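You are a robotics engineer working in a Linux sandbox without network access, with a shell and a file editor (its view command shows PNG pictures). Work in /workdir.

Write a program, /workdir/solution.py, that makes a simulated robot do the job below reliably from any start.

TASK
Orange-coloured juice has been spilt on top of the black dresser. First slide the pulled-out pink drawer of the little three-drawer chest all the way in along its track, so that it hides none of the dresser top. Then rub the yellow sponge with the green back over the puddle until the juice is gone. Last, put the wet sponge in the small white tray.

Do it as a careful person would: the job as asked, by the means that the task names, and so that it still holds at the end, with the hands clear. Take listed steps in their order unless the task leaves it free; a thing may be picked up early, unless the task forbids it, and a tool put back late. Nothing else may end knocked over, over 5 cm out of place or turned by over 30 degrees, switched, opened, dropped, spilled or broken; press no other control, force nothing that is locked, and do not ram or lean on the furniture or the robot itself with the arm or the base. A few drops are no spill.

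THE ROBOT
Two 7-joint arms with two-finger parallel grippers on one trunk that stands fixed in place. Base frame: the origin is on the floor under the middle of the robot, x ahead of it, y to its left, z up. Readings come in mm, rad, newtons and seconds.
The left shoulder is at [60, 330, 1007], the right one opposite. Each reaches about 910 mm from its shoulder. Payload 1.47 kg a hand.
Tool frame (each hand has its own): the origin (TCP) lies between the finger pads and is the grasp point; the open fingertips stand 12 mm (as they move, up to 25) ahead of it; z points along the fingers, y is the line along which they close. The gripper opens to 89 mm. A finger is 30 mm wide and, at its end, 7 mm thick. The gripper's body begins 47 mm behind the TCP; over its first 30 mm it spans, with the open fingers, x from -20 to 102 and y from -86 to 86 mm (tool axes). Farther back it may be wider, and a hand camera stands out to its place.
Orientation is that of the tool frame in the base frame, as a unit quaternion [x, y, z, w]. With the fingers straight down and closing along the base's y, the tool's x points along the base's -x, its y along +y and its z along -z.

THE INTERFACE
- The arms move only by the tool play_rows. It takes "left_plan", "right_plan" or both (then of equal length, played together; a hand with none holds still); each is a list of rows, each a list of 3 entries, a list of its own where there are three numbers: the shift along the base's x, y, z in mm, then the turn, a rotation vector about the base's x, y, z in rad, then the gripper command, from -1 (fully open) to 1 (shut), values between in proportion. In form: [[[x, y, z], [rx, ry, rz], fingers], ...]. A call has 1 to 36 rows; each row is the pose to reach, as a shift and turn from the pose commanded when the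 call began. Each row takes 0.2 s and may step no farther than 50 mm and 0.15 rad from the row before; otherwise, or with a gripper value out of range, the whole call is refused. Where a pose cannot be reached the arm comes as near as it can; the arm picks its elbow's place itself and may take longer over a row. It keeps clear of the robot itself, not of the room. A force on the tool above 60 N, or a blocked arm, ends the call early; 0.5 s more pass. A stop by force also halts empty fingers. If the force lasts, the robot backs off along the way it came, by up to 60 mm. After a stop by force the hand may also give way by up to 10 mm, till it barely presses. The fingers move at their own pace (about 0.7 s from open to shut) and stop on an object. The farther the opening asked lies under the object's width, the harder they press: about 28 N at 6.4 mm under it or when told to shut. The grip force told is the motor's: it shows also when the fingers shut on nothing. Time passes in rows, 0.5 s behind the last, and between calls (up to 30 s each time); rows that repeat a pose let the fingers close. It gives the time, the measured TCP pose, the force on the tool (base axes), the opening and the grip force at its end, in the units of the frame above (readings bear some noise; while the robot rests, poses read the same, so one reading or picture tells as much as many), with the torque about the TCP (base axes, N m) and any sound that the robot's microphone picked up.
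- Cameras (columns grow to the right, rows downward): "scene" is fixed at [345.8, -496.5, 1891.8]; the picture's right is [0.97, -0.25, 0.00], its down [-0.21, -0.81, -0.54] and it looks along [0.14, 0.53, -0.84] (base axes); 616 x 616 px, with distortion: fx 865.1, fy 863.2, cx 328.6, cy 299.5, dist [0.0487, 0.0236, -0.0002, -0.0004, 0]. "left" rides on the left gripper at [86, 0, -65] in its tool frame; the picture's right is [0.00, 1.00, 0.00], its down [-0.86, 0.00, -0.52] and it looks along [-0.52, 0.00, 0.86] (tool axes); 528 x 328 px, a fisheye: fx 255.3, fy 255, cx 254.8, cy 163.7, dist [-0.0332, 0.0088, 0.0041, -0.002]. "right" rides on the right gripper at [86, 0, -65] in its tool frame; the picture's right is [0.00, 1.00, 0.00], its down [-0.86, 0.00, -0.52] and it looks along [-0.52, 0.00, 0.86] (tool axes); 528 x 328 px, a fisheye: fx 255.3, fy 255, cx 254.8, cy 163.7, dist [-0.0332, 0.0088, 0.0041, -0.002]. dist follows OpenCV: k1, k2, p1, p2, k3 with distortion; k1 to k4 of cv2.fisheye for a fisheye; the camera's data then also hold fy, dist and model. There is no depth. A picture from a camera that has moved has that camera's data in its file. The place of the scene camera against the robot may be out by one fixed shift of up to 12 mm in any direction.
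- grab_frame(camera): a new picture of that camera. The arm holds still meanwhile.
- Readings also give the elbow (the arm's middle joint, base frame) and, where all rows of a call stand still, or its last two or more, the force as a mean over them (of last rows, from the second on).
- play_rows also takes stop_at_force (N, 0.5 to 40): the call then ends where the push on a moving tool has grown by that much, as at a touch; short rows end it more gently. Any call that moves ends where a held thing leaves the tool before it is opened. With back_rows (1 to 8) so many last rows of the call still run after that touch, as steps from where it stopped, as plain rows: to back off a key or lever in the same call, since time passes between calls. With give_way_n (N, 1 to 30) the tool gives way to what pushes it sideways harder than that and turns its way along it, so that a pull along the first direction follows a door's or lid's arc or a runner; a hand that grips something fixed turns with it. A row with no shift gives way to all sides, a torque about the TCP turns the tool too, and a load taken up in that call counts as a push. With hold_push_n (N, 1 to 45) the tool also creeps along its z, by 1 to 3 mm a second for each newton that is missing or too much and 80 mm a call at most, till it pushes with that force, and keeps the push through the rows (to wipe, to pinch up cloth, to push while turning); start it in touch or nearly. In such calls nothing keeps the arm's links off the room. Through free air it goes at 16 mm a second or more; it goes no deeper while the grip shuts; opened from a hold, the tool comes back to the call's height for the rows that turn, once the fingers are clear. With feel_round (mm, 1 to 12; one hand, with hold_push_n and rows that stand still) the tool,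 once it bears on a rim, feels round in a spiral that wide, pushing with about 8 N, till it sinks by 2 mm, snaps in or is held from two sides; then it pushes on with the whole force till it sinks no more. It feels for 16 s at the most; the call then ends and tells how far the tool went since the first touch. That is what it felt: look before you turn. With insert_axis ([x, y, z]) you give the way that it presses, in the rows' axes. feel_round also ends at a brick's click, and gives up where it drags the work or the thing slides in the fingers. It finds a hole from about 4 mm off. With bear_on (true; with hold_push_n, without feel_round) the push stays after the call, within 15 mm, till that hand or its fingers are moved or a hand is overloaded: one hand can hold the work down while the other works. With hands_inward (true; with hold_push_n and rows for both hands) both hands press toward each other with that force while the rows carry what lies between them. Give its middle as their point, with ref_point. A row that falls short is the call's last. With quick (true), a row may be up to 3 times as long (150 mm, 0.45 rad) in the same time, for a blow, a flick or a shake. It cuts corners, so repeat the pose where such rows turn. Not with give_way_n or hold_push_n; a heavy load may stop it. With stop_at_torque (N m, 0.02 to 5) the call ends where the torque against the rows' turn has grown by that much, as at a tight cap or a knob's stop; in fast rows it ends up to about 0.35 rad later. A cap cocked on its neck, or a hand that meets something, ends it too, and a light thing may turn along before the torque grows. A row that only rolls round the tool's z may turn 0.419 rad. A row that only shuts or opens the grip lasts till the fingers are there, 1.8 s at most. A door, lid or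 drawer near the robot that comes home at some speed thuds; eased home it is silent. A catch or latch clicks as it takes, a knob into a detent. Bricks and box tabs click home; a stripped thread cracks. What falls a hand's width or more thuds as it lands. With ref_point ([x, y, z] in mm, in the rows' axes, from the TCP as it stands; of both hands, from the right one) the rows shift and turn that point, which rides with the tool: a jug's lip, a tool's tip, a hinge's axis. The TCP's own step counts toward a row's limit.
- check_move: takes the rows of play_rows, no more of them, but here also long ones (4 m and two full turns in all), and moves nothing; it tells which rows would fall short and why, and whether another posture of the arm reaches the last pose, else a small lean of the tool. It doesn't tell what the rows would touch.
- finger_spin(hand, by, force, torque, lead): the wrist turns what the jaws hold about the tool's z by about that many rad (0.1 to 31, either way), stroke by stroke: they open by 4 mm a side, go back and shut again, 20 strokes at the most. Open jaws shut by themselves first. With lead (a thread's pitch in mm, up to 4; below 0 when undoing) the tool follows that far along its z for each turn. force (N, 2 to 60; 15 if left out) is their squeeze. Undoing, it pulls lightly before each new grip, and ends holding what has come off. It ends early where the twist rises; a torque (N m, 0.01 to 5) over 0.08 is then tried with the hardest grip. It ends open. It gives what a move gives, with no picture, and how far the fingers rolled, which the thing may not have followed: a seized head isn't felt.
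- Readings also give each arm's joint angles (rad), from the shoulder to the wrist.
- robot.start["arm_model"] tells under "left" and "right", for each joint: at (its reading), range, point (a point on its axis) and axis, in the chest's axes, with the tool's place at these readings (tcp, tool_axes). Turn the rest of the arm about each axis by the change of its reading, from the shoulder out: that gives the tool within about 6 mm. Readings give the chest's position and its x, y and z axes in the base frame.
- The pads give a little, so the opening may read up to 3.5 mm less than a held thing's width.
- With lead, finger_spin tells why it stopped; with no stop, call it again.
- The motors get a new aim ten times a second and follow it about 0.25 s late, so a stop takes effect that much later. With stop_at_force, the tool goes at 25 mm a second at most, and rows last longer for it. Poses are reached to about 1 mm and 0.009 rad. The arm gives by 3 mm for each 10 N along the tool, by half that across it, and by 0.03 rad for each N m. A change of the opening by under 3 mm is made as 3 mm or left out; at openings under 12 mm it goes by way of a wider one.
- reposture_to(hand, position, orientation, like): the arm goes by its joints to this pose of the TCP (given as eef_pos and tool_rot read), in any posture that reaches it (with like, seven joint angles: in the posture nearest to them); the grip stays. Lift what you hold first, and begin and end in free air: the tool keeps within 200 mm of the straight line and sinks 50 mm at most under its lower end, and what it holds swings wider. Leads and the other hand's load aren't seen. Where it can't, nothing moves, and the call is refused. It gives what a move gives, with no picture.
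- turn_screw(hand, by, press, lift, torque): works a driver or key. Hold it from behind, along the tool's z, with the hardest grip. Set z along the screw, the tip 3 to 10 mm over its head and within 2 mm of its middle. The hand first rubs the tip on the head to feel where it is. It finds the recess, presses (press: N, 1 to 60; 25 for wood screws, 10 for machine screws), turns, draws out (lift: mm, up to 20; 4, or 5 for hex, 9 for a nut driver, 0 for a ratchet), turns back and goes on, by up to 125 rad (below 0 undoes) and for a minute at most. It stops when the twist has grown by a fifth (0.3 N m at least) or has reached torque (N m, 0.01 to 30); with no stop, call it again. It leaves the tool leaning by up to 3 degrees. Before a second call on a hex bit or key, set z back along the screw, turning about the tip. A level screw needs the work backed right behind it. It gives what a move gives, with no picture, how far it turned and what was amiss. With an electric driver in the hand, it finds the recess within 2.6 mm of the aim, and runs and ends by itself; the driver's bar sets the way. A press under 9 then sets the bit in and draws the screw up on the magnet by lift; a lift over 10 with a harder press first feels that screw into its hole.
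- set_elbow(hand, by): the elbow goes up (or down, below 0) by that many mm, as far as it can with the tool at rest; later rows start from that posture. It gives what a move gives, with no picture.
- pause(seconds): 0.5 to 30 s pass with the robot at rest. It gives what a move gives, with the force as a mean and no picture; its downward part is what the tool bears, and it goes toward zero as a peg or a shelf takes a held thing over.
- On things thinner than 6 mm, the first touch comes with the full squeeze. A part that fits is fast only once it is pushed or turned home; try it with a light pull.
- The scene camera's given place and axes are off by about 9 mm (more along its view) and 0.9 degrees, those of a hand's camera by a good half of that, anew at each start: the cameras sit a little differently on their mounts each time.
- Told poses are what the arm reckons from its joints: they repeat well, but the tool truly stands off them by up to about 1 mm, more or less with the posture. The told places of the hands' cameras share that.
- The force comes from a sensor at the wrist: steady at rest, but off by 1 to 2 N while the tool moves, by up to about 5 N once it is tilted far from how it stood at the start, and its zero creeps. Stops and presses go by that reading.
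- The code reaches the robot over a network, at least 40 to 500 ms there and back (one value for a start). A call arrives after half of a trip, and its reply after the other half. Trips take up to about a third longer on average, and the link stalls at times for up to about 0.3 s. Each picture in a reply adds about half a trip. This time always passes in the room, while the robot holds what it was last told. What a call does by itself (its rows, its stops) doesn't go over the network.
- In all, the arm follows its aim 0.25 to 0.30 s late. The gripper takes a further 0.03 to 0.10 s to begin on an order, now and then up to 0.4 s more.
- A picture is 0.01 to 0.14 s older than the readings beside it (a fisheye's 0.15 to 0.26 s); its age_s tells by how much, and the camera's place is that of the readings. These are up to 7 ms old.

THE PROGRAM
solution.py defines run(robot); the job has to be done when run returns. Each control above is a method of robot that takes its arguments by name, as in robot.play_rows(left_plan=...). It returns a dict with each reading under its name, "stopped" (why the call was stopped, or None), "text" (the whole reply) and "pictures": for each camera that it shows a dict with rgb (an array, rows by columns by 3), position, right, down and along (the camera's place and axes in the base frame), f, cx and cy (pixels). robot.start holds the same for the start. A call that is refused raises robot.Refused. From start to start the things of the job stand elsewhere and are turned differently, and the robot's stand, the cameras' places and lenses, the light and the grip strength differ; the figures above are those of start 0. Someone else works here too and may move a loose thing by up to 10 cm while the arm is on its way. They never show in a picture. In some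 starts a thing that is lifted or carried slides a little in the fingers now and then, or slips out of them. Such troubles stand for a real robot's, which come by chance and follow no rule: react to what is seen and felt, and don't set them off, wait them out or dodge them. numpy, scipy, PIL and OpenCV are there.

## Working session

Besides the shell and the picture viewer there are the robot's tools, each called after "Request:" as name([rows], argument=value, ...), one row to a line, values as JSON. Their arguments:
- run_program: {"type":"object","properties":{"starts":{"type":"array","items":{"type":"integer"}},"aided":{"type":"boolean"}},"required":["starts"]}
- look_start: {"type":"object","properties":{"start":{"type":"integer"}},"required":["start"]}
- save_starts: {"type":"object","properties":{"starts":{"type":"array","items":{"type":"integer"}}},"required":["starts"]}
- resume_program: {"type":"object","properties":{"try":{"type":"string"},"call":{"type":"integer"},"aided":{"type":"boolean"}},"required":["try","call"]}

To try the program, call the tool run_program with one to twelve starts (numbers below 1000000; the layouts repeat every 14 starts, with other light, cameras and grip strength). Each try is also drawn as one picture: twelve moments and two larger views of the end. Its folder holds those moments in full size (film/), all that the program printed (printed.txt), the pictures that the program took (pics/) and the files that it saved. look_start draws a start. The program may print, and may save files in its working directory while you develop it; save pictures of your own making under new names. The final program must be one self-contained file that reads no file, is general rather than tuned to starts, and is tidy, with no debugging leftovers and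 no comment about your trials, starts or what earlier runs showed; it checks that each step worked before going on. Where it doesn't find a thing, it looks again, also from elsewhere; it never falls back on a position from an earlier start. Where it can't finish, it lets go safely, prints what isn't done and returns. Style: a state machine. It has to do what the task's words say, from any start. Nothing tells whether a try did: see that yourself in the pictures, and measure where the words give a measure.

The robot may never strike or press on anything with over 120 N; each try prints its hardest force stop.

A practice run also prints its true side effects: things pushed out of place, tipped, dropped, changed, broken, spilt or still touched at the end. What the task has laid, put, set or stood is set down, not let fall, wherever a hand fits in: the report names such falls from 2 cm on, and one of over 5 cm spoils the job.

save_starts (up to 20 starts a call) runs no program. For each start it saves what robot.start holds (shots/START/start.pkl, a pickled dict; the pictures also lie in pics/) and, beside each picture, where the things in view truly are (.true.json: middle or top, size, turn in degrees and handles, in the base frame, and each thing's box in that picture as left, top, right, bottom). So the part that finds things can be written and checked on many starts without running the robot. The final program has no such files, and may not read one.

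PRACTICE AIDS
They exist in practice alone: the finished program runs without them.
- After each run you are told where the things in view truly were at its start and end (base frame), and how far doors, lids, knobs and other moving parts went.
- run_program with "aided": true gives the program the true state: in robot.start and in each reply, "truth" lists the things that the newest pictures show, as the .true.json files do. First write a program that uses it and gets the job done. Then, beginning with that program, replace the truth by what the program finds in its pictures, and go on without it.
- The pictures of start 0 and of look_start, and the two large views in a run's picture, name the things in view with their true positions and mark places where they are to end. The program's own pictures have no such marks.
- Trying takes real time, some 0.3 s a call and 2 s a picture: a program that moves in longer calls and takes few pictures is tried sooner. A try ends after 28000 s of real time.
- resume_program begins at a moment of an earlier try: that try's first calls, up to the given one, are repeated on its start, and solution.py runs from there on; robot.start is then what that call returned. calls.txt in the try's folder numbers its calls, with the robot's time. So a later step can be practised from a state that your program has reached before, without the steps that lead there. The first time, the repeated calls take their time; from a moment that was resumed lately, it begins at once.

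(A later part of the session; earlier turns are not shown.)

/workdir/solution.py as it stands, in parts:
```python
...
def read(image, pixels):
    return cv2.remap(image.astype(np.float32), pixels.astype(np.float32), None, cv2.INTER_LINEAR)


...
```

```bash
cd /workdir && cp dev/main.py solution.py && wc solution.py && sed -n 1,480p solution.py
```

```text
  958  5168 44744 solution.py
"""Shut the pink drawer, wipe up the juice with the sponge and lay the sponge in the white tray.

The right hand pushes the drawer, the left hand does the rest. Lengths are in mm, angles in degrees.

Places are given in the dresser's frame, which is measured at the start: its origin lies on the
dresser top under the middle of the shut drawer's lip; depth runs into the chest, side to the left,
height upward. A pose is (depth, side, height, yaw). A hand's yaw is the way its camera sticks out,
and its tilt leans the fingers toward that side.
"""
from collections import Counter
from enum import Enum, auto

import cv2
import numpy as np
from scipy import ndimage
from scipy.spatial.transform import Rotation

# The robot.
ROW_TIME = 0.2
OPEN = 88.8
LEFT_SHOULDER = np.array([60.0, 330.0, 1007.0])
WRIST_BACK, WRIST_OFFSET, ARM_SPAN = 247.0, 76.0, 640.0
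FINGER_OUTLINE = [(-15, 44.4, -22), (-15, 44.4, 12), (15, 44.4, 12), (15, 51.4, 12),
                  (15, 51.4, -2), (15, 54, -3), (15, 54, -25)]

# Postures close to the trunk, in the base frame.
LEFT_REST = (390, 200, 1130, -10)
RIGHT_REST = (330, -430, 1130, 170)
RIGHT_LOOKOUTS = [(310, -230, 1150, 170), (310, -380, 1200, 170), (310, -90, 1200, 170)]

# Sizes of the things.
FACE_SETBACK, FACE_FOOT, DRAWER_PITCH = 5.0, 8.0, 73.0
BLUE_MIDDLE = (6.0, 0.0, 112.0)
CHEST_HALF_WIDTH = 82.0
SPONGE_LENGTH, SPONGE_WIDTH, SPONGE_HEIGHT = 90.0, 60.0, 31.0
PINCHED_LENGTH = 97.0
TRAY_LENGTH, TRAY_WIDTH, TRAY_HEIGHT = 144.0, 120.0, 24.0

# The clear part of the dresser top. Bottles stand behind it, low boxes at its left end.
TOP_DEPTHS, TOP_SIDES = (-135.0, 134.0), (-78.0, 525.0)
BOTTLE_HEIGHT, BOX_HEIGHT = 200.0, 60.0

# Shutting the drawer.
DRAWER_LOOKS = [(-265, 0, 235, 170), (-130, 0, 215, 170)]
GAP_LOOK = (-80, 0, 270, 170)
LOOK_TILT, PUSH_TILT, PUSH_YAW, PUSH_HEIGHT = -16.0, -35.0, 172.0, 47.0
PUSH_LEAD = 21.0        # from the TCP to the lip that the fingers push
PUSH_RESERVE = 25.0     # left for the second push, after the gap has been measured closely
PUSH_HOME = 3.0         # pushed beyond the measured gap
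PUSH_FORCE, HOME_FORCE = 35.0, 4.0
FLUSH = 4.5

# Handling the sponge.
SURVEY_LOOKS = [(-90, 300, 245, -5), (-140, 150, 200, -30), (-40, 400, 245, 0), (-30, 240, 190, -15)]
TILT = 33.0
MARGIN = 10.0           # kept between the hand and other things
TIGHT = -7.0            # the slack put up with where there is no other way
HOVER_HEIGHT, GRIP_HEIGHT, CARRY_HEIGHT = 115.0, 37.0, 88.0
SPONGE_DROP = 45.0      # from the TCP down to the underside of the held sponge
GRIP_OPENING, SLIDE_OPENING, RELEASE_OPENING = 34.0, 36.0, 70.0
GRIP_LEAD = 5.0         # from the TCP forward to the middle of the held sponge
CENTRED = 14.0          # from the sponge's middle to the tray's, at most
SLIDE_FORCE, RUB_FORCE = 7.0, 5.5
RUB_YAW, RUB_LAPS, RUB_ROUNDS = -45.0, 4, 7
LEAST_PUDDLE, LEAST_DROP = 300, 8   # square mm
FILM_CHANGE = 0.05


class Failure(Exception):
    """The job cannot go on."""


# ---------------------------------------------------------------- geometry

def heading(yaw):
    return np.array([np.cos(np.radians(yaw)), np.sin(np.radians(yaw)), 0.0])


def tool_axes(yaw, tilt):
    return Rotation.from_euler("ZY", [yaw, -tilt], degrees=True).as_matrix() @ np.diag([1.0, -1.0, -1.0])


def lattice(*ranges):
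    """All combinations of the values, along the last axis."""
    return np.stack(np.meshgrid(*ranges, indexing="ij"), -1).astype(float)


def combinations(*ranges):
    return lattice(*ranges).reshape(-1, len(ranges))


def level_grid(depths, sides, height, step):
    return lattice(np.arange(*depths, step), np.arange(*sides, step), [height])[:, :, 0]


def traced(corners, spacing):
    """Evenly spaced points along a polyline."""
    corners = np.asarray(corners, float)
    way = np.r_[0, np.cumsum(np.linalg.norm(np.diff(corners, axis=0), axis=1))]
    stops = np.linspace(0, way[-1], int(way[-1] / spacing) + 2)
    return np.stack([np.interp(stops, way, column) for column in corners.T], -1)


def rounded_box(length, width, radius):
    around = np.array([heading(yaw) for yaw in np.arange(7.5, 370, 15)])
    return traced(radius * around + np.sign(around) * [length / 2 - radius, width / 2 - radius, 0], 4.0)


def placed(points, poses):
    """Points given in a thing's own level axes, for each of its poses."""
    poses = np.asarray(poses, float)[..., None, :]
    flat = (points[:, 0] + 1j * points[:, 1]) * np.exp(1j * np.radians(poses[..., 3]))
    return np.stack(np.broadcast_arrays(flat.real, flat.imag, points[:, 2]), -1) + poses[..., :3]


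def at_height(pose, height):
    pose = np.array(pose, float)
    pose[..., 2] = height
    return pose


def level_shift(first, second):
    """The least level move from one pose of an oblong to another."""
    return np.r_[second[:2] - first[:2], 0, (second[3] - first[3] + 90) % 180 - 90]


def crossing(sightings):
    """The point where two of the rays (eye, way) meet best, or None."""
    best, point = 45.0, None
    for k, (eye, way) in enumerate(sightings):
        for other_eye, other_way in sightings[:k]:
            ranges = np.linalg.lstsq(np.stack([way, -other_way], 1), other_eye - eye, rcond=None)[0]
            ends = eye + ranges[0] * way, other_eye + ranges[1] * other_way
            miss = np.linalg.norm(ends[0] - ends[1])
            if miss < best and way @ other_way < 0.95 and ranges.min() > 150:
                best, point = miss, np.mean(ends, 0)
    return point


class Frame:
    """Level axes: depth along a heading, side to its left, height upward."""

    def __init__(self, origin, yaw):
        self.origin, self.yaw = np.array(origin, float), yaw
        self.axes = np.array([heading(yaw), heading(yaw + 90), [0, 0, 1]])

    def to_base(self, points):
        return np.asarray(points, float) @ self.axes + self.origin

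    def from_base(self, points):
        return (np.asarray(points, float) - self.origin) @ self.axes.T

    def moved(self, depth=0.0, side=0.0, height=0.0, yaw=0.0):
        return Frame(self.to_base([depth, side, height]), self.yaw + yaw)


BASE = Frame((0, 0, 0), 0.0)
SPONGE = rounded_box(SPONGE_LENGTH + 3, SPONGE_WIDTH + 3, 6.0)
TRAY = rounded_box(TRAY_LENGTH, TRAY_WIDTH, 25.0)


# ---------------------------------------------------------------- seeing

class View:
    """A picture together with the camera that took it."""

    def __init__(self, picture, eye_shift=0.0):
        self.rgb = cv2.GaussianBlur(picture["rgb"].astype(np.float32) / 255, (0, 0), 0.7)
        self.eye = np.array(picture["position"], float) + eye_shift
        self.axes = np.array([picture["right"], picture["down"], picture["along"]], float)
        self.lens = np.array([[picture["f"], 0, picture["cx"]], [0, picture["fy"], picture["cy"]], [0, 0, 1.0]])
        self.dist = np.array(picture["dist"], float)
        self.fisheye = picture["model"] == "fisheye"

    def ray(self, mask):
        """The eye and the way toward the middle of a mask."""
        row, column = ndimage.center_of_mass(mask)
        undistort = cv2.fisheye.undistortPoints if self.fisheye else cv2.undistortPoints
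        way = np.append(undistort(np.array([[[column, row]]]), self.lens, self.dist), 1) @ self.axes
        return self.eye, way / np.linalg.norm(way)

    def project(self, points):
        """Pixels of base-frame points in a hand camera's picture."""
        x, y, z = np.moveaxis((points - self.eye) @ self.axes.T, -1, 0)
        off_axis = np.hypot(x, y) + 1e-9
        angle = np.arctan2(off_axis, z)
        scale = angle * np.polyval([*self.dist[::-1], 1], angle ** 2) / off_axis
        return np.stack([x * scale, y * scale], -1) * self.lens.diagonal()[:2] + self.lens[:2, 2]

    def sample(self, image, points):
        return read(image, self.project(points))

    def edge_step(self, image, outlines, reach=2.0):
        """How much the image rises across each point of the outlines, from their right to their left."""
        pixels = self.project(outlines)
        tangent = np.gradient(pixels, axis=-2)
        across = reach * tangent[..., ::-1] * [1, -1] / np.linalg.norm(tangent, axis=-1, keepdims=True)
        return read(image, pixels + across) - read(image, pixels - across)

    def blobs(self, hue, spread, saturations, least_value, least_area):
        hues, saturation, value = np.moveaxis(cv2.cvtColor(self.rgb, cv2.COLOR_RGB2HSV), -1, 0)
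        mask = ((abs((hues - hue + 180) % 360 - 180) < spread) & (value > least_value)
                & (saturation > saturations[0]) & (saturation <= saturations[1]))
        return parts(ndimage.binary_opening(mask), least_area)


def read(image, pixels):
    return cv2.remap(image.astype(np.float32), pixels.astype(np.float32), None, cv2.INTER_LINEAR)


def parts(mask, least_area):
    labels, count = ndimage.label(mask)
    areas = np.bincount(labels.ravel())
    return [labels == k for k in range(1, count + 1) if areas[k] >= least_area]


def ramp(values, low, high):
    return np.clip((values - low) / (high - low), 0, 1)


def climb(score, start, steps):
    """The best parameters near start and their score, by a shrinking pattern search."""
    best = np.array(start, float)
    pattern = combinations(*[[0, -step, step] if step else [0] for step in steps])
    for shrink in np.repeat([1, 0.5, 0.25], [6, 3, 3]):
        trials = best + shrink * pattern
        best = trials[score(trials).argmax()]
    return best, score(best[None])[0]


def camera_error(view, tcp, axes):
    """The camera's shift, in tool axes, that lays the open fingers' outline on their picture, and the fit."""
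    outline, light = traced(FINGER_OUTLINE, 2.0), np.log(view.rgb.max(-1) + 0.03)

    def score(shifts):
        steps = [side * view.edge_step(light, tcp + (outline * [1, side, 1] - shifts[:, None]) @ axes.T)
                 for side in (1, -1)]
        return np.tanh(2.5 * np.concatenate(steps, -1)).mean(-1)

    coarse = combinations(*[np.arange(-18, 18.1, 1.5)] * 3)
    return climb(score, coarse[score(coarse).argmax()], [0.6] * 3)


def drawer_masks(view):
    """The pink drawer and the blue one, which lies between pink and green; None if they are not in view."""
    pinks = view.blobs(345, 26, (0.25, 0.7), 0.25, 150)
    greens = view.blobs(142, 20, (0.33, 1.0), 0.3, 60)
    best, found = 10, None
    for blue in view.blobs(213, 20, (0.42, 1.0), 0.13, 60):
        close = ndimage.distance_transform_edt(~blue) < 0.6 * np.sqrt(blue.sum())
        green = max(((blob & close).sum() for blob in greens), default=0)
        for pink in pinks:
            score = min(green, (pink & close).sum())
            if score > best:
                best, found = score, (pink, blue)
    return found


def face_foot(view, mask, frame, height):
    """The middle and yaw, as a pose, of a drawer face's lower edge, if that edge lies at this height."""
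    grid = level_grid((-230, 130), (-130, 130), height, 1.0)
    inside = view.sample(mask, frame.to_base(grid)) > 0.5
    columns = np.flatnonzero(inside.any(0))
    if len(columns) < 50:
        return None
    depth, side, _ = grid[inside.argmax(0)[columns], columns].T
    straight = np.zeros(len(side), bool)
    for slope in np.arange(-0.4, 0.4, 0.01):
        offset = depth - slope * side
        agree = abs(offset[:, None] - offset) < 1.3
        straight = max(straight, agree[agree.sum(1).argmax()], key=np.sum)
    if straight.sum() < 45:
        return None
    slope = np.polyfit(side[straight], depth[straight], 1)[0]
    foot = np.array([depth[straight].mean(), side[straight].mean(), height, -np.degrees(np.arctan(slope))])
    strip = level_grid((-6, 6), (-35, 35), 0, 0.5)
    colours = view.sample(view.rgb, frame.moved(*foot).to_base(strip)).mean(1)
    change = np.linalg.norm(np.gradient(colours - colours.mean(1, keepdims=True), axis=0), axis=1)
    foot[0] += strip[change.argmax(), 0, 0]
    return foot


def drawer_gap(view, masks, frame):
    """How far the pink drawer's face stands out before the shut blue one's, or None."""
    pink = face_foot(view, masks[0], frame, FACE_FOOT)
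    blue = face_foot(view, masks[1], frame, FACE_FOOT + DRAWER_PITCH)
    return None if pink is None or blue is None else blue[0] - pink[0]


def drawer_frame(views, masks, frame):
    """The frame under the open drawer's lip, from its face's lower edge in a far and a near view."""
    for _ in range(3):
        feet = [face_foot(view, mask[0], frame, FACE_FOOT) for view, mask in zip(views, masks)]
        if any(foot is None for foot in feet):
            return None
        to_eyes = [frame.from_base(view.eye) - foot[:3] for view, foot in zip(views, feet)]
        far, near = (way / way[2] for way in to_eyes)
        rise = (feet[1][0] - feet[0][0]) / (far[0] - near[0])
        depth, side, _ = feet[1][:3] + rise * near
        frame = frame.moved(depth - FACE_SETBACK, side, rise, feet[1][3])
    return frame if abs(rise) < 5 else None


class TopView:
    """What lies on the dresser top in one view. Colours are taken relative to the bare top's."""

    def __init__(self, view, frame):
        self.view, self.frame = view, frame
        colours = view.sample(view.rgb, frame.to_base(level_grid((-120, 100), (100, 400), 0, 5.0)))
        bare = np.median(colours[colours.min(-1) > 0.02], 0)
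        self.red, self.green, self.blue = np.moveaxis(np.log((view.rgb + 0.02) / (bare + 0.02)), -1, 0)
        self.greenness = ramp(np.minimum(self.green - self.red, 2 * (self.green - self.blue)), -0.1, 0.4)
        self.whiteness = ramp(np.minimum(self.green, self.blue), 0.0, 1.1)

    def search(self, likeness, outline, height):
        """Rough poses on the clear top with much likeness just inside an outline and little just outside."""
        step = 3.0
        grid = level_grid(np.add(TOP_DEPTHS, (-60, 40)), np.add(TOP_SIDES, (0, 90)), height, step)
        chart = self.view.sample(likeness, self.frame.to_base(grid))
        on_top = (room_clearance(grid[..., None, :]) > 15) & (grid[..., 0] > TOP_DEPTHS[0])

        def best_at(yaw):
            kernel = np.zeros((81, 81), np.float32)
            for scale, weight in ((1.2, -1), (1.0, 1), (0.75, 0)):
                corners = placed(outline * scale, (0, 0, 0, yaw))[:, 1::-1] / step + 40
                cv2.fillPoly(kernel, [corners.round().astype(np.int32)], weight)
            match = cv2.filter2D(chart, -1, kernel, borderType=cv2.BORDER_CONSTANT)[on_top]
            return match.max(), *grid[on_top][match.argmax()], yaw

        return [max(map(best_at, yaws))[1:] for yaws in np.arange(-90, 90, 5).reshape(4, -1)]

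    def fit(self, likeness, outline, starts, least_share, height_step=0.0):
        """The pose near a start that best lays an outline on the likeness' edge; None if too little of it does."""
        def steps(poses):
            return self.view.edge_step(likeness, self.frame.to_base(placed(outline, poses)), 3.0)

        fits = [climb(lambda poses: steps(poses).mean(-1), start, [1.5, 1.5, height_step, 2.0]) for start in starts]
        pose, _ = max(fits, key=lambda fit: fit[1])
        return pose if (steps([pose]) > 0.17).mean() > least_share else None

    def sponge(self):
        return self.fit(self.greenness, SPONGE, self.search(self.greenness, SPONGE, SPONGE_HEIGHT), 0.5)

    def tray(self):
        return self.fit(self.whiteness, TRAY, self.search(self.whiteness, TRAY, TRAY_HEIGHT), 0.68, 3.0)

    def tray_end(self, pose, yaw):
        """The tray's pose from the part of its rim that shows past the sponge held over it at this yaw."""
        ahead = TRAY[:-1] @ heading(yaw - pose[3])
        from_behind = np.roll(np.arange(len(ahead)), -ahead.argmin())
        return self.fit(self.whiteness, TRAY[from_behind[ahead[from_behind] > 20]], [pose], 0.68)

    def sponge_lead(self, hand):
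        """How far the held sponge's middle lies ahead of the TCP, from its forward end; None if not seen."""
        strip = level_grid((20, 90), (-12, 13), SPONGE_HEIGHT - GRIP_HEIGHT, 1.0)
        green = self.view.sample(self.greenness, self.frame.moved(*hand).to_base(strip)).mean(1)
        fall = -ndimage.gaussian_filter1d(green, 1.5, order=1)
        return strip[fall.argmax(), 0, 0] - PINCHED_LENGTH / 2 if fall.max() > 0.08 else None

    def juice(self, sides, least_area):
        """The patches of liquid on the top before the chest, between these sides, each as its points."""
        grid = level_grid((TOP_DEPTHS[0] + 8, 3), sides, 0, 1.0)
        orange = (self.red > 0.55) & (self.red - self.blue > 0.3) & (self.green - self.blue > 0.12)
        wet = parts(self.view.sample(orange, self.frame.to_base(grid)) > 0.5, least_area)
        return [grid[part] for part in wet if not (part[0].any() or part[:, 0].any())]  # else it is the floor

    def film(self, grid):
        """The orange tint of the top over a grid, smoothed."""
        tint = ndimage.gaussian_filter(self.view.sample(self.red - self.blue, self.frame.to_base(grid)), 5)
        return tint - np.median(tint)


# ---------------------------------------------------------------- planning for the left hand

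def hand_hull(opening):
    """Points on the tilted hand, in level axes from its TCP."""
    fingertip = np.interp(opening, [0, 45, 60, 76, OPEN], [25, 23, 21, 17, 12])
    slices = [(-15, 15, opening / 2 + 7, fingertip), (-15, 15, opening / 2 + 13, -25),
              (-15, 15, 53 + 0.4 * opening, -60), (-20, 25, 52, -47), (-55, -32, 15, -80),
              (-50, 50, 52, -140), (-50, 50, 50, -250), (85, 97, 13, -58), (85, 110, 13, -80)]
    points = [combinations([back, front], np.linspace(-half, half, 7), [z]) for back, front, half, z in slices]
    return np.concatenate(points) @ tool_axes(0, TILT).T


def tip_drop(opening):
    """How far the fingertips hang below the TCP."""
    return -hand_hull(opening)[:, 2].min()


def room_clearance(points):
    """The least distance of each set of points from the chest, the bottles and the boxes."""
    depth, side, height = np.moveaxis(points, -1, 0)
    chest = np.maximum(-depth, side - CHEST_HALF_WIDTH)
    bottles = np.maximum(TOP_DEPTHS[1] - depth, height - BOTTLE_HEIGHT)
    boxes = np.maximum(TOP_SIDES[1] - side, height - BOX_HEIGHT)
    return np.minimum.reduce([chest, bottles, boxes]).min(-1)


def outside_tray(points, tray):
    """How far each point lies outside the tray's rim as seen from above; below 0 inside."""
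    local = abs(Frame(tray[:3], tray[3]).from_base(points))
    return np.maximum(local[..., 0] - TRAY_LENGTH / 2, local[..., 1] - TRAY_WIDTH / 2)


class Planner:
    """Picks poses of the left hand that are in reach and clear of the things around."""

    def __init__(self, frame, tray=None):
        self.shoulder, self.tray = frame.from_base(LEFT_SHOULDER), tray

    def clearance(self, points):
        if self.tray is None:
            return room_clearance(points)
        to_tray = np.maximum(outside_tray(points, self.tray), points[..., 2] - TRAY_HEIGHT).min(-1)
        return np.minimum(room_clearance(points), to_tray + MARGIN / 2)

    def spare_reach(self, poses):
        along_tool = np.outer([-WRIST_BACK, 1 - WRIST_BACK], tool_axes(0, TILT)[:, 2])
        wrist, beyond = np.moveaxis(placed(along_tool, poses) - self.shoulder, -2, 0)
        along = (wrist * (beyond - wrist)).sum(-1)
        across = np.sqrt((wrist ** 2).sum(-1) - along ** 2)
        return ARM_SPAN - np.hypot(along, across - WRIST_OFFSET)

    def slack(self, poses, opening):
        """What each pose has to spare in room and reach; below 0 it is not to be used."""
        room = self.clearance(placed(hand_hull(opening), poses)) - MARGIN
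        return np.minimum(room, self.spare_reach(poses))

    def route(self, start, goal, opening):
        """Poses from start to goal, drawn back toward the robot as far as needed to pass."""
        ends = np.array([start, goal], float)
        needed = min(0, self.slack(ends, opening).min()) - 1
        for limit in (np.inf, 0, -40, -80, -120):
            drawn = np.minimum(ends, [limit, np.inf, np.inf, np.inf])
            poses = [ends[0], *drawn, ends[1]]
            if self.slack(traced(poses, 10), opening).min() >= needed:
                break
        return poses[1:]

    def grips(self, sponges, lead=GRIP_LEAD, opening=OPEN):
        """For each sponge pose the better of the two hand poses that hold it so, and its slack."""
        sponges = np.atleast_2d(sponges)
        hands = np.stack([sponges, sponges])
        hands[..., 3] = [(sponges[:, 3] - least) % 180 + least for least in (-125, -100)]
        hands[..., :3] = placed(np.array([[-lead, 0, 0]]), at_height(hands, GRIP_HEIGHT))[..., 0, :]
        slack = self.slack(at_height(hands, tip_drop(OPEN)) if opening == OPEN else hands, opening)
        return hands[slack.argmax(0), np.arange(len(sponges))], slack.max(0)

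    def slide(self, sponge, needed=0.0):
        """Hand poses that press on the sponge's back and draw it the shortest way to where it can be gripped."""
        sponge = at_height(sponge, 0)
        height = SPONGE_HEIGHT + tip_drop(SLIDE_OPENING)
        presses = combinations(range(-20, 21, 5), range(-12, 13, 4), [height], np.arange(-80, 31, 10) - sponge[3])
        tips = placed(np.outer([-1, 1], [0, SLIDE_OPENING / 2 + 3, 0]), presses)
        presses = presses[(abs(tips[..., :2]) < [SPONGE_LENGTH / 2 - 12, SPONGE_WIDTH / 2 - 8]).all((1, 2))]
        moves = combinations(range(-140, 61, 10), range(-100, 101, 10), [0], range(-45, 46, 15))
        goals = sponge + moves[np.linalg.norm(moves * [1, 1, 0, 1.3], axis=1).argsort()]
        goals = goals[(self.grips(goals)[1] > MARGIN / 2) & (goals[:, 0] > TOP_DEPTHS[0] + 45) & (goals[:, 1] > 0)]
        for goal in goals[:400]:
            way = np.linspace(sponge, goal, 6)
            room = self.clearance(placed(SPONGE, way))
            if room.min() < min(room[0] - 1, MARGIN):
                continue
            hands = np.dstack([placed(presses[:, :3], way), way[:, 3:] + presses[:, 3]])
            slack = self.slack(hands, SLIDE_OPENING).min(0)
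            if slack.max() >= needed:
                merit = np.minimum(slack, MARGIN) - np.linalg.norm(presses[:, :2], axis=1) + 0.01 * slack
                return hands[:, np.where(slack >= needed, merit, -np.inf).argmax()]
        return self.slide(sponge, TIGHT) if needed > TIGHT else None

    def free_spot(self, hand):
        """The hand pose nearest to this one under which the sponge can be set down and gripped again."""
        hands = combinations(range(-80, 41, 20), range(120, 401, 20), [hand[2]], range(-60, 61, 15))
        room = np.minimum(self.slack(at_height(hands, tip_drop(OPEN)), OPEN),
                          self.clearance(placed(SPONGE, at_height(hands, 0))) - MARGIN)
        return hands[(100 * np.minimum(room, 2 * MARGIN) - np.linalg.norm(hands - hand, axis=1)).argmax()]

    def lay_down(self, tray, lead):
        """The hand pose that holds the sponge in the middle of the tray, lengthwise if there is room."""
        turns = np.array([0, -8, 8, -16, 16, -24, 24, 90, 82, 98])
```

```bash
cd /workdir && sed -n 481,1000p solution.py
```

```text
        hands, slack = self.grips(tray + np.outer(turns, [0, 0, 0, 1]), lead, RELEASE_OPENING)
        best = np.minimum(slack, 0).argmax()
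        return hands[best] if slack[best] > TIGHT else None


def rub_lap(spill, lead):
    """A closed lap of hand poses, lane by lane from the chest outward, that takes the sponge over all the spill."""
    turned = (0, 0, 0, RUB_YAW)
    pad, hull = placed(SPONGE + [lead, 0, 0], turned), placed(hand_hull(GRIP_OPENING), turned)
    deepest = min(FACE_SETBACK - 2 - pad[:, 0].max(), -MARGIN / 2 - hull[:, 0].max())
    far = min(spill[:, 0].max() + 25 - pad[:, 0].max(), deepest)
    near = min(spill[:, 0].min() - 25 - pad[:, 0].min(), far)
    ends = np.array([spill[:, 1].max() + 15, spill[:, 1].min() - 12]) - pad[:, 1].mean()
    lanes = np.linspace(far, near, 2 if far - near < 45 else 4)
    lap = [(lane, side, GRIP_HEIGHT, RUB_YAW) for k, lane in enumerate(lanes) for side in ends[::(-1) ** k]]
    return np.array(lap + lap[:1])


# ---------------------------------------------------------------- moving

class Hand:
    """One arm, moved by poses in a level frame."""

    def __init__(self, robot, name):
        self.robot, self.name = robot, name
        self.reading = robot.start
        model = robot.start["arm_model"][name]
        wrist_side = np.sign(model["at"][6] * model["axis"][6][2])
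        self.aim = np.array([0, 0, 0, 180 * wrist_side, 0])
        self.aim_at_reading()
        self.opening = OPEN
        self.eye_shift = None

    def told(self, key):
        return np.array(self.reading[f"{self.name}_{key}"])

    def axes(self):
        return Rotation.from_quat(self.told("tool_rot")).as_matrix()

    def pose(self, frame):
        return np.append(frame.from_base(self.aim[:3]), self.aim[3] - frame.yaw)

    def holds(self):
        return self.opening == GRIP_OPENING and self.told("grasp_force") > 1.5

    def aim_at_reading(self):
        self.aim_axes = self.axes()
        x, y, z = self.aim_axes[:, 0]
        yaw = self.aim[3] + (np.degrees(np.arctan2(y, x)) - self.aim[3] + 180) % 360 - 180
        self.aim = np.array([*self.told("eef_pos"), yaw, np.degrees(np.arcsin(z))])

    def play(self, path, **options):
        """Play base-frame aims (x, y, z, yaw, tilt), a row each. False after a stop or the loss of the sponge."""
        size = 36 if np.ptp(np.array(path)[:, 3]) < 140 else 20
        held = self.holds()
        for first in range(0, len(path), size):
            aims = path[first:first + size]
            rows = [[(aim[:3] - self.aim[:3]).tolist(),
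                     Rotation.from_matrix(tool_axes(*aim[3:]) @ self.aim_axes.T).as_rotvec().tolist(),
                     1 - 2 * self.opening / OPEN] for aim in aims]
            self.reading = self.robot.play_rows(**{f"{self.name}_plan": rows}, **options)
            self.aim, self.aim_axes = aims[-1], tool_axes(*aims[-1][3:])
            if self.reading["stopped"] or (held and not self.holds()):
                self.aim_at_reading()
                return False
        return True

    def sweep(self, frame, poses, speed, tilt=None, **options):
        """Go through poses at a speed in mm/s and come to rest. False if the robot stopped on the way."""
        tilt = TILT if tilt is None else tilt
        path = [self.aim]
        for pose in poses:
            goal = np.array([*frame.to_base(pose[:3]), pose[3] + frame.yaw, tilt])
            way = goal - path[-1]
            rows = max(np.linalg.norm(way[:3]) / (speed * ROW_TIME), np.linalg.norm(way[3:]) / 7.5)
            path += list(np.linspace(path[-1], goal, int(np.ceil(rows - 1e-6)) + 1)[1:])
        return self.play(path[1:] + path[-1:] * 2, **options)

    def go(self, frame, poses, speed=200.0, tilt=None):
        """Go through free air and make sure of arriving. False if the hand did not."""
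        for way in (poses, poses[-1:]):
            if not self.sweep(frame, way, speed, tilt):
                return False
            if np.linalg.norm(self.told("eef_pos") - self.aim[:3]) < 3:
                return True
            self.aim_at_reading()
        return False

    def set_opening(self, opening):
        if opening != self.opening:
            self.opening = opening
            self.play([self.aim] * 3)

    def touch_down(self, frame, lowest):
        """Sink slowly, to this height at most. The height at which the hand met something, or None."""
        if self.sweep(frame, [at_height(self.pose(frame), lowest)], 12.0, stop_at_force=3.0):
            return None
        return self.pose(frame)[2]

    def press(self, frame, height, force):
        """Sink to about this height, till the hand bears down with the force. The height aimed at, or None."""
        pose, free = self.pose(frame), self.told("ft_force")[2]
        for _ in range(5):
            if not self.sweep(frame, [at_height(pose, height)], 40.0):
                return None
            missing = force - (self.told("ft_force")[2] - free)
            if missing < 0.8:
                return height
            height -= min(1.5 * missing, 3.5)
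        return None

    def look(self):
        picture = self.robot.grab_frame(camera=self.name)["pictures"][self.name]
        return View(picture, 0.0 if self.eye_shift is None else self.axes() @ self.eye_shift)

    def calibrate(self):
        """Find how the camera sits on its mount, unless that is known."""
        if self.eye_shift is None:
            shift, fit = camera_error(self.look(), self.told("eef_pos"), self.axes())
            if fit > 0.5:
                self.eye_shift = shift


# ---------------------------------------------------------------- the job

class State(Enum):
    FIND_CHEST = auto()
    MEASURE_DRAWER = auto()
    PUSH_DRAWER = auto()
    CHECK_DRAWER = auto()
    SURVEY = auto()
    APPROACH_SPONGE = auto()
    SLIDE_SPONGE = auto()
    GRIP_SPONGE = auto()
    CHECK_JUICE = auto()
    RUB = auto()
    APPROACH_TRAY = auto()
    LAY_IN_TRAY = auto()
    LET_GO = auto()
    DONE = auto()


class Job:
    """The state machine. Each state is the method of its name and returns the next state."""

    MOST_VISITS = 20
    MOST_DOUBTS = 3     # how often a step is repeated because a picture leaves doubt about it

    def __init__(self, robot):
        self.robot = robot
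        self.left, self.right = Hand(robot, "left"), Hand(robot, "right")
        self.visits = Counter()
        self.frame = None
        self.gap = None                 # how far the pink drawer stands out
        self.pushed_home = False
        self.sponge = self.tray = None  # poses as last seen
        self.plan = None                # the hand poses that grip the sponge or draw it clear
        self.lead = GRIP_LEAD
        self.top_felt = False
        self.spill = np.empty((0, 3))   # every point at which juice was seen
        self.watch = None               # the pose from which the spill is checked, and the grid checked
        self.film = None
        self.rounds = 0
        self.shut = self.rubbed = self.clean = self.laid = False

    def run(self):
        state = State.FIND_CHEST
        try:
            while state is not State.DONE:
                self.visits[state] += 1
                if self.visits[state] > self.MOST_VISITS:
                    raise Failure(f"{state.name} keeps failing")
                state = getattr(self, state.name.lower())()
        except (Failure, self.robot.Refused) as trouble:
            print(f"Giving up: {trouble}.")
        self.withdraw()
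        steps = {"the pink drawer is not shut": self.shut, "the juice is not all gone": self.clean,
                 "the sponge is not in the tray": self.laid}
        undone = [words for words, done in steps.items() if not done]
        print("Not done: " + "; ".join(undone) + "." if undone else "The job is done.")

    # The drawer.

    def find_chest(self):
        """Place the chest roughly, where the sight lines of two cameras to its blue drawer cross."""
        self.left.go(BASE, [LEFT_REST])
        self.left.calibrate()
        views = [View(picture) for picture in self.robot.start["pictures"].values()]
        if self.frame is not None:
            views = [View(self.robot.grab_frame(camera="scene")["pictures"]["scene"])]
        sightings = []
        for lookout in [None, *RIGHT_LOOKOUTS]:
            if lookout:
                self.right.go(BASE, [lookout], tilt=LOOK_TILT)
                views = [self.right.look()]
            sightings += [view.ray(masks[1]) for view in views if (masks := drawer_masks(view))]
            blue = crossing(sightings)
            if blue is not None:
                self.frame = Frame(blue - BLUE_MIDDLE, 0.0)
                return State.MEASURE_DRAWER
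        raise Failure("the chest is not to be seen")

    def measure_drawer(self):
        """Fix the dresser's frame and the drawer's travel from two close views."""
        views = []
        for pose in DRAWER_LOOKS:
            self.right.go(self.frame, [pose], tilt=LOOK_TILT)
            views.append(self.right.look())
        masks = [drawer_masks(view) for view in views]
        lip = drawer_frame(views, masks, self.frame) if all(masks) else None
        self.gap = None if lip is None else drawer_gap(views[0], masks[0], lip.moved(depth=100))
        if self.gap is None:
            return State.FIND_CHEST
        self.frame = lip.moved(depth=self.gap)
        return State.PUSH_DRAWER

    def push_drawer(self):
        """Push along the track. The chest stands loose, so the last stretch is measured anew before it is pushed."""
        def behind(lip):
            return lip - PUSH_LEAD, 0, PUSH_HEIGHT, PUSH_YAW

        self.pushed_home = self.gap < 2 * PUSH_RESERVE
        start, end = behind(-self.gap - 30), behind(PUSH_HOME if self.pushed_home else -PUSH_RESERVE)
        self.right.opening = 0.0
        if not self.right.go(self.frame, [at_height(start, 120), start], 150.0, PUSH_TILT):
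            raise Failure("the right hand does not get to the drawer")
        if self.right.sweep(self.frame, [np.subtract(end, (12, 0, 0, 0))], 25.0, PUSH_TILT, stop_at_force=PUSH_FORCE):
            self.right.sweep(self.frame, [end], 10.0, PUSH_TILT, stop_at_force=HOME_FORCE)
        reached = self.right.pose(self.frame)
        self.frame = self.frame.moved(depth=reached[0] + PUSH_LEAD)
        self.right.go(self.frame, [behind(-25), at_height(behind(-60), 90)], 150.0, PUSH_TILT)
        return State.CHECK_DRAWER

    def check_drawer(self):
        """The drawer is shut when its face is flush with the blue drawer's."""
        self.right.opening = OPEN
        for pose in (GAP_LOOK, *DRAWER_LOOKS[::-1]):
            self.right.go(self.frame, [pose], tilt=LOOK_TILT)
            view = self.right.look()
            masks = drawer_masks(view)
            gap = drawer_gap(view, masks, self.frame) if masks else None
            if gap is not None:
                break
        else:
            return State.FIND_CHEST
        if self.pushed_home and gap < FLUSH:
            self.shut = True
            self.right.go(BASE, [RIGHT_REST], tilt=0.0)
            return State.SURVEY
        if gap > self.gap - 1:
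            if self.visits[State.PUSH_DRAWER] > self.MOST_DOUBTS:
                raise Failure("the drawer does not slide in")
            return State.FIND_CHEST
        self.gap, self.frame = gap, self.frame.moved(depth=gap)
        return State.PUSH_DRAWER

    # Taking up the sponge.

    def survey(self):
        """Find the sponge, the tray and the juice from above, and see whether the job is done."""
        sponge = tray = None
        for pose in SURVEY_LOOKS:
            self.travel(pose, OPEN)
            self.left.calibrate()
            top = self.look()
            if tray is None and (tray := top.tray()) is not None and not self.top_felt:
                top.frame = self.frame = self.frame.moved(height=tray[2] - TRAY_HEIGHT)
            if sponge is None:
                sponge = top.sponge()
            if not self.rounds:
                self.spill = max([self.spill, *top.juice(TOP_SIDES, LEAST_PUDDLE)], key=len)
            if sponge is not None and tray is not None and len(self.spill):
                self.sponge, self.tray = sponge, at_height(tray, TRAY_HEIGHT)
                self.laid = self.rubbed and self.sponge_in_tray()
                return State.DONE if self.laid else State.APPROACH_SPONGE
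        missing = "sponge" if sponge is None else "tray" if tray is None else "juice"
        raise Failure(f"the {missing} is not to be seen")

    def approach_sponge(self):
        """Hover where the sponge can be gripped, or else drawn clear, and see that it still lies there."""
        planner = Planner(self.frame, None if self.sponge_on_tray() else self.tray)
        self.plan, (slack,) = planner.grips(self.sponge)
        slide = None if slack > TIGHT / 3 else planner.slide(self.sponge)
        if slide is not None:
            self.plan = slide
            arrived = self.travel(at_height(slide[0], HOVER_HEIGHT + 30), SLIDE_OPENING)
        elif slack > TIGHT:
            arrived = self.travel(at_height(self.plan[0], HOVER_HEIGHT), OPEN)
        else:
            raise Failure("there is no room to take the sponge")
        seen = self.look().sponge()
        if seen is None or not arrived:
            return State.SURVEY
        shift, self.sponge = level_shift(self.sponge, seen), seen
        if np.linalg.norm(shift) > 6:
            return State.APPROACH_SPONGE
        self.plan += shift
        return State.GRIP_SPONGE if slide is None else State.SLIDE_SPONGE

    def slide_sponge(self):
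        """Draw the sponge clear with the fingertips on its back."""
        start = self.plan[0]
        if self.left.go(self.frame, [at_height(start, start[2] + 12)], 150.0):
            height = self.left.press(self.frame, start[2] - 7, SLIDE_FORCE)
            if height is not None:
                self.left.sweep(self.frame, at_height(self.plan, height), 50.0)
        self.lift(HOVER_HEIGHT)
        return State.SURVEY

    def grip_sponge(self):
        """Feel down to the top on both sides of the sponge, then pinch it a little higher and lift it."""
        floor = tip_drop(OPEN)
        above = floor + SPONGE_HEIGHT + 15 + (TRAY_HEIGHT if self.sponge_on_tray() else 0)
        self.left.go(self.frame, at_height(self.plan, above), 120.0)
        touch = self.left.touch_down(self.frame, floor - 12)
        rise = 0.0 if touch is None else touch - floor
        if not self.sponge_on_tray():
            if rise > 12:
                self.lift(HOVER_HEIGHT)
                return State.SURVEY
            self.frame, self.top_felt, rise = self.frame.moved(height=rise), touch is not None, 0.0
        self.lift(GRIP_HEIGHT + rise)
        self.left.set_opening(GRIP_OPENING)
        self.lift(CARRY_HEIGHT)
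        if not self.left.holds():
            return State.LET_GO
        return State.APPROACH_TRAY if self.rubbed else State.CHECK_JUICE

    # Wiping.

    def check_juice(self):
        """The top is clean when no liquid stands on it and a round of rubbing no longer fades its tint."""
        if self.watch is None:
            low, high = self.spill.min(0), self.spill.max(0)
            beside = (*np.add((low + high)[:2] / 2, (52, 155)), CARRY_HEIGHT, RUB_YAW)
            self.watch = beside, level_grid((low[0] - 12, high[0] + 10), (low[1] - 30, high[1] + 25), 0, 1.0)
        beside, grid = self.watch
        top = self.carry(beside)
        if top is None:
            return State.LET_GO
        drops = top.juice((grid[..., 1].min() - 50, grid[..., 1].max()), LEAST_DROP)
        self.spill = np.concatenate([self.spill, *drops])
        before, self.film = self.film, top.film(grid)
        self.clean = not drops and before is not None and (before - self.film).max() < FILM_CHANGE
        self.rubbed = self.clean or self.rounds >= RUB_ROUNDS
        return State.APPROACH_TRAY if self.rubbed else State.RUB

    def rub(self):
        """One round of laps with the sponge pressed on the top; the first lap is slow, to soak the liquid up."""
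        lap = rub_lap(self.spill, self.lead)
        film, self.film = self.film, None
        if not (self.travel(at_height(lap[0], CARRY_HEIGHT)) and self.lift(GRIP_HEIGHT + 20)):
            return State.LET_GO
        height = self.left.press(self.frame, GRIP_HEIGHT, RUB_FORCE)
        if height is None:
            return State.LET_GO
        lap = list(at_height(lap, height))
        if not (self.left.sweep(self.frame, lap, 50.0) and self.left.sweep(self.frame, lap * (RUB_LAPS - 1), 80.0)):
            return State.LET_GO
        self.film, self.rounds = film, self.rounds + 1
        self.lift(CARRY_HEIGHT)
        return State.CHECK_JUICE

    # Putting the sponge away.

    def approach_tray(self):
        """Find the tray from beside it, carry the sponge over it and see that it still stands there."""
        for offset in ((-65, -140), (-130, -60), (0, -180)):
            beside = np.clip(self.tray[:2] + offset, (TOP_DEPTHS[0] + 40, 190), (40, 400))
            top = self.carry((*beside, CARRY_HEIGHT, 0))
            if top is None:
                return State.LET_GO
            if (tray := top.tray()) is not None:
                break
        else:
            return State.LET_GO
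        self.tray = at_height(tray, TRAY_HEIGHT)
        hand = Planner(self.frame).lay_down(self.tray, self.lead)
        if hand is None:
            raise Failure("there is no room over the tray")
        top = self.carry(at_height(hand, CARRY_HEIGHT))
        if top is None:
            return State.LET_GO
        miss = self.tray_miss(top)
        if miss is not None:
            self.left.go(self.frame, [self.left.pose(self.frame) + miss])
        elif self.visits[State.APPROACH_TRAY] <= self.MOST_DOUBTS:
            return State.APPROACH_TRAY
        return State.LAY_IN_TRAY

    def lay_in_tray(self):
        """Lower the sponge till something bears it, and let go if that is the tray's floor."""
        touch = self.left.touch_down(self.frame, GRIP_HEIGHT - 4)
        if not self.left.holds():
            return State.LET_GO
        below_rim = touch is None or touch < SPONGE_DROP + 0.6 * TRAY_HEIGHT
        by_touch = below_rim and self.visits[State.LAY_IN_TRAY] > self.MOST_DOUBTS
        if self.tray_miss(self.look()) is None and not by_touch:
            self.lift(CARRY_HEIGHT)
            return State.APPROACH_TRAY
        self.release()
        return State.SURVEY

    def let_go(self):
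        """The sponge has shifted or slipped out: open the hand low over a free spot, to take it anew."""
        self.lift(CARRY_HEIGHT)
        self.travel(Planner(self.frame, self.tray).free_spot(self.left.pose(self.frame)))
        self.left.touch_down(self.frame, GRIP_HEIGHT - 4)
        self.release()
        return State.SURVEY

    # Shared steps of the left hand.

    def look(self):
        return TopView(self.left.look(), self.frame)

    def sponge_on_tray(self):
        """Whether a good part of the sponge lies over the tray."""
        return outside_tray(placed(SPONGE, self.sponge), self.tray).min() < -12

    def sponge_in_tray(self):
        """Whether the sponge lies within the rim, so near the middle that it rests flat on the floor."""
        return (outside_tray(placed(SPONGE, self.sponge), self.tray).max() < -3
                and np.linalg.norm(self.sponge[:2] - self.tray[:2]) < CENTRED)

    def tray_miss(self, top):
        """The small move that brings the held sponge to the tray's middle; None if the tray is not under it."""
        hand = self.left.pose(self.frame)
        seen = top.tray_end(self.tray, hand[3])
        if seen is None:
            return None
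        miss = np.r_[(seen[:3] - hand[:3] - self.lead * heading(hand[3]))[:2], 0, 0]
        return miss if np.linalg.norm(miss) < CENTRED else None

    def lift(self, height):
        """Go straight up or down to this height."""
        return self.left.go(self.frame, [at_height(self.left.pose(self.frame), height)], 120.0)

    def travel(self, pose, opening=GRIP_OPENING):
        """Go to a pose on a clear route, with the fingers at the narrower of their two openings."""
        self.left.opening = min(self.left.opening, opening)
        route = Planner(self.frame).route(self.left.pose(self.frame), pose, self.left.opening)
        arrived = self.left.go(self.frame, route, 120.0 if self.left.holds() else 200.0)
        self.left.set_opening(opening)
        return arrived

    def carry(self, pose):
        """Carry the sponge to a pose and look from there. None if it no longer sits well in the fingers."""
        if not (self.left.holds() and self.travel(pose) and self.left.holds()):
            return None
        top = self.look()
        lead = top.sponge_lead(self.left.pose(self.frame))
        if lead is None and self.visits[State.LET_GO] >= self.MOST_DOUBTS:
            lead = GRIP_LEAD
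        if lead is None or abs(lead - GRIP_LEAD) > 15:
            return None
        self.lead = lead
        return top

    def release(self):
        self.left.set_opening(RELEASE_OPENING)
        self.lift(HOVER_HEIGHT)

    def withdraw(self):
        """Leave both hands empty and clear of everything."""
        if self.left.holds():
            self.let_go()
        if self.shut:
            self.lift(max(self.left.pose(self.frame)[2], HOVER_HEIGHT))
            self.travel(SURVEY_LOOKS[0], OPEN)
            self.left.go(BASE, [LEFT_REST])
        else:
            here = self.right.pose(BASE)
            self.right.go(BASE, [(RIGHT_REST[0], here[1], *RIGHT_REST[2:]), RIGHT_REST], tilt=LOOK_TILT)


def run(robot):
    Job(robot).run()
```

```bash
cd /workdir && (python3 -m pyflakes solution.py 2>&1 | head); awk 'length>120{print FILENAME": "FNR}' solution.py; python3 - <<'E'
import re,ast
s=open('solution.py').read()
t=ast.parse(s)
names=set()
for n in ast.walk(t):
    if isinstance(n,(ast.FunctionDef,ast.ClassDef)): names.add(n.name)
for n in t.body:
    if isinstance(n,ast.Assign):
        for x in ast.walk(n.targets[0]):
            if isinstance(x,ast.Name): names.add(x.id)
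for n in sorted(names):
    if len(re.findall(r'\b'+n+r'\b',s))<2: print('once',n)
E
grep -n -i -E "open\(|pickle|debug|trial|start [0-9]" solution.py
```

```text
python3.13: No module named pyflakes
once approach_sponge
once approach_tray
once check_drawer
once check_juice
once find_chest
once grip_sponge
once lay_in_tray
once measure_drawer
once push_drawer
once rub
once slide_sponge
once survey
226:        trials = best + shrink * pattern
227:        best = trials[score(trials).argmax()]
```

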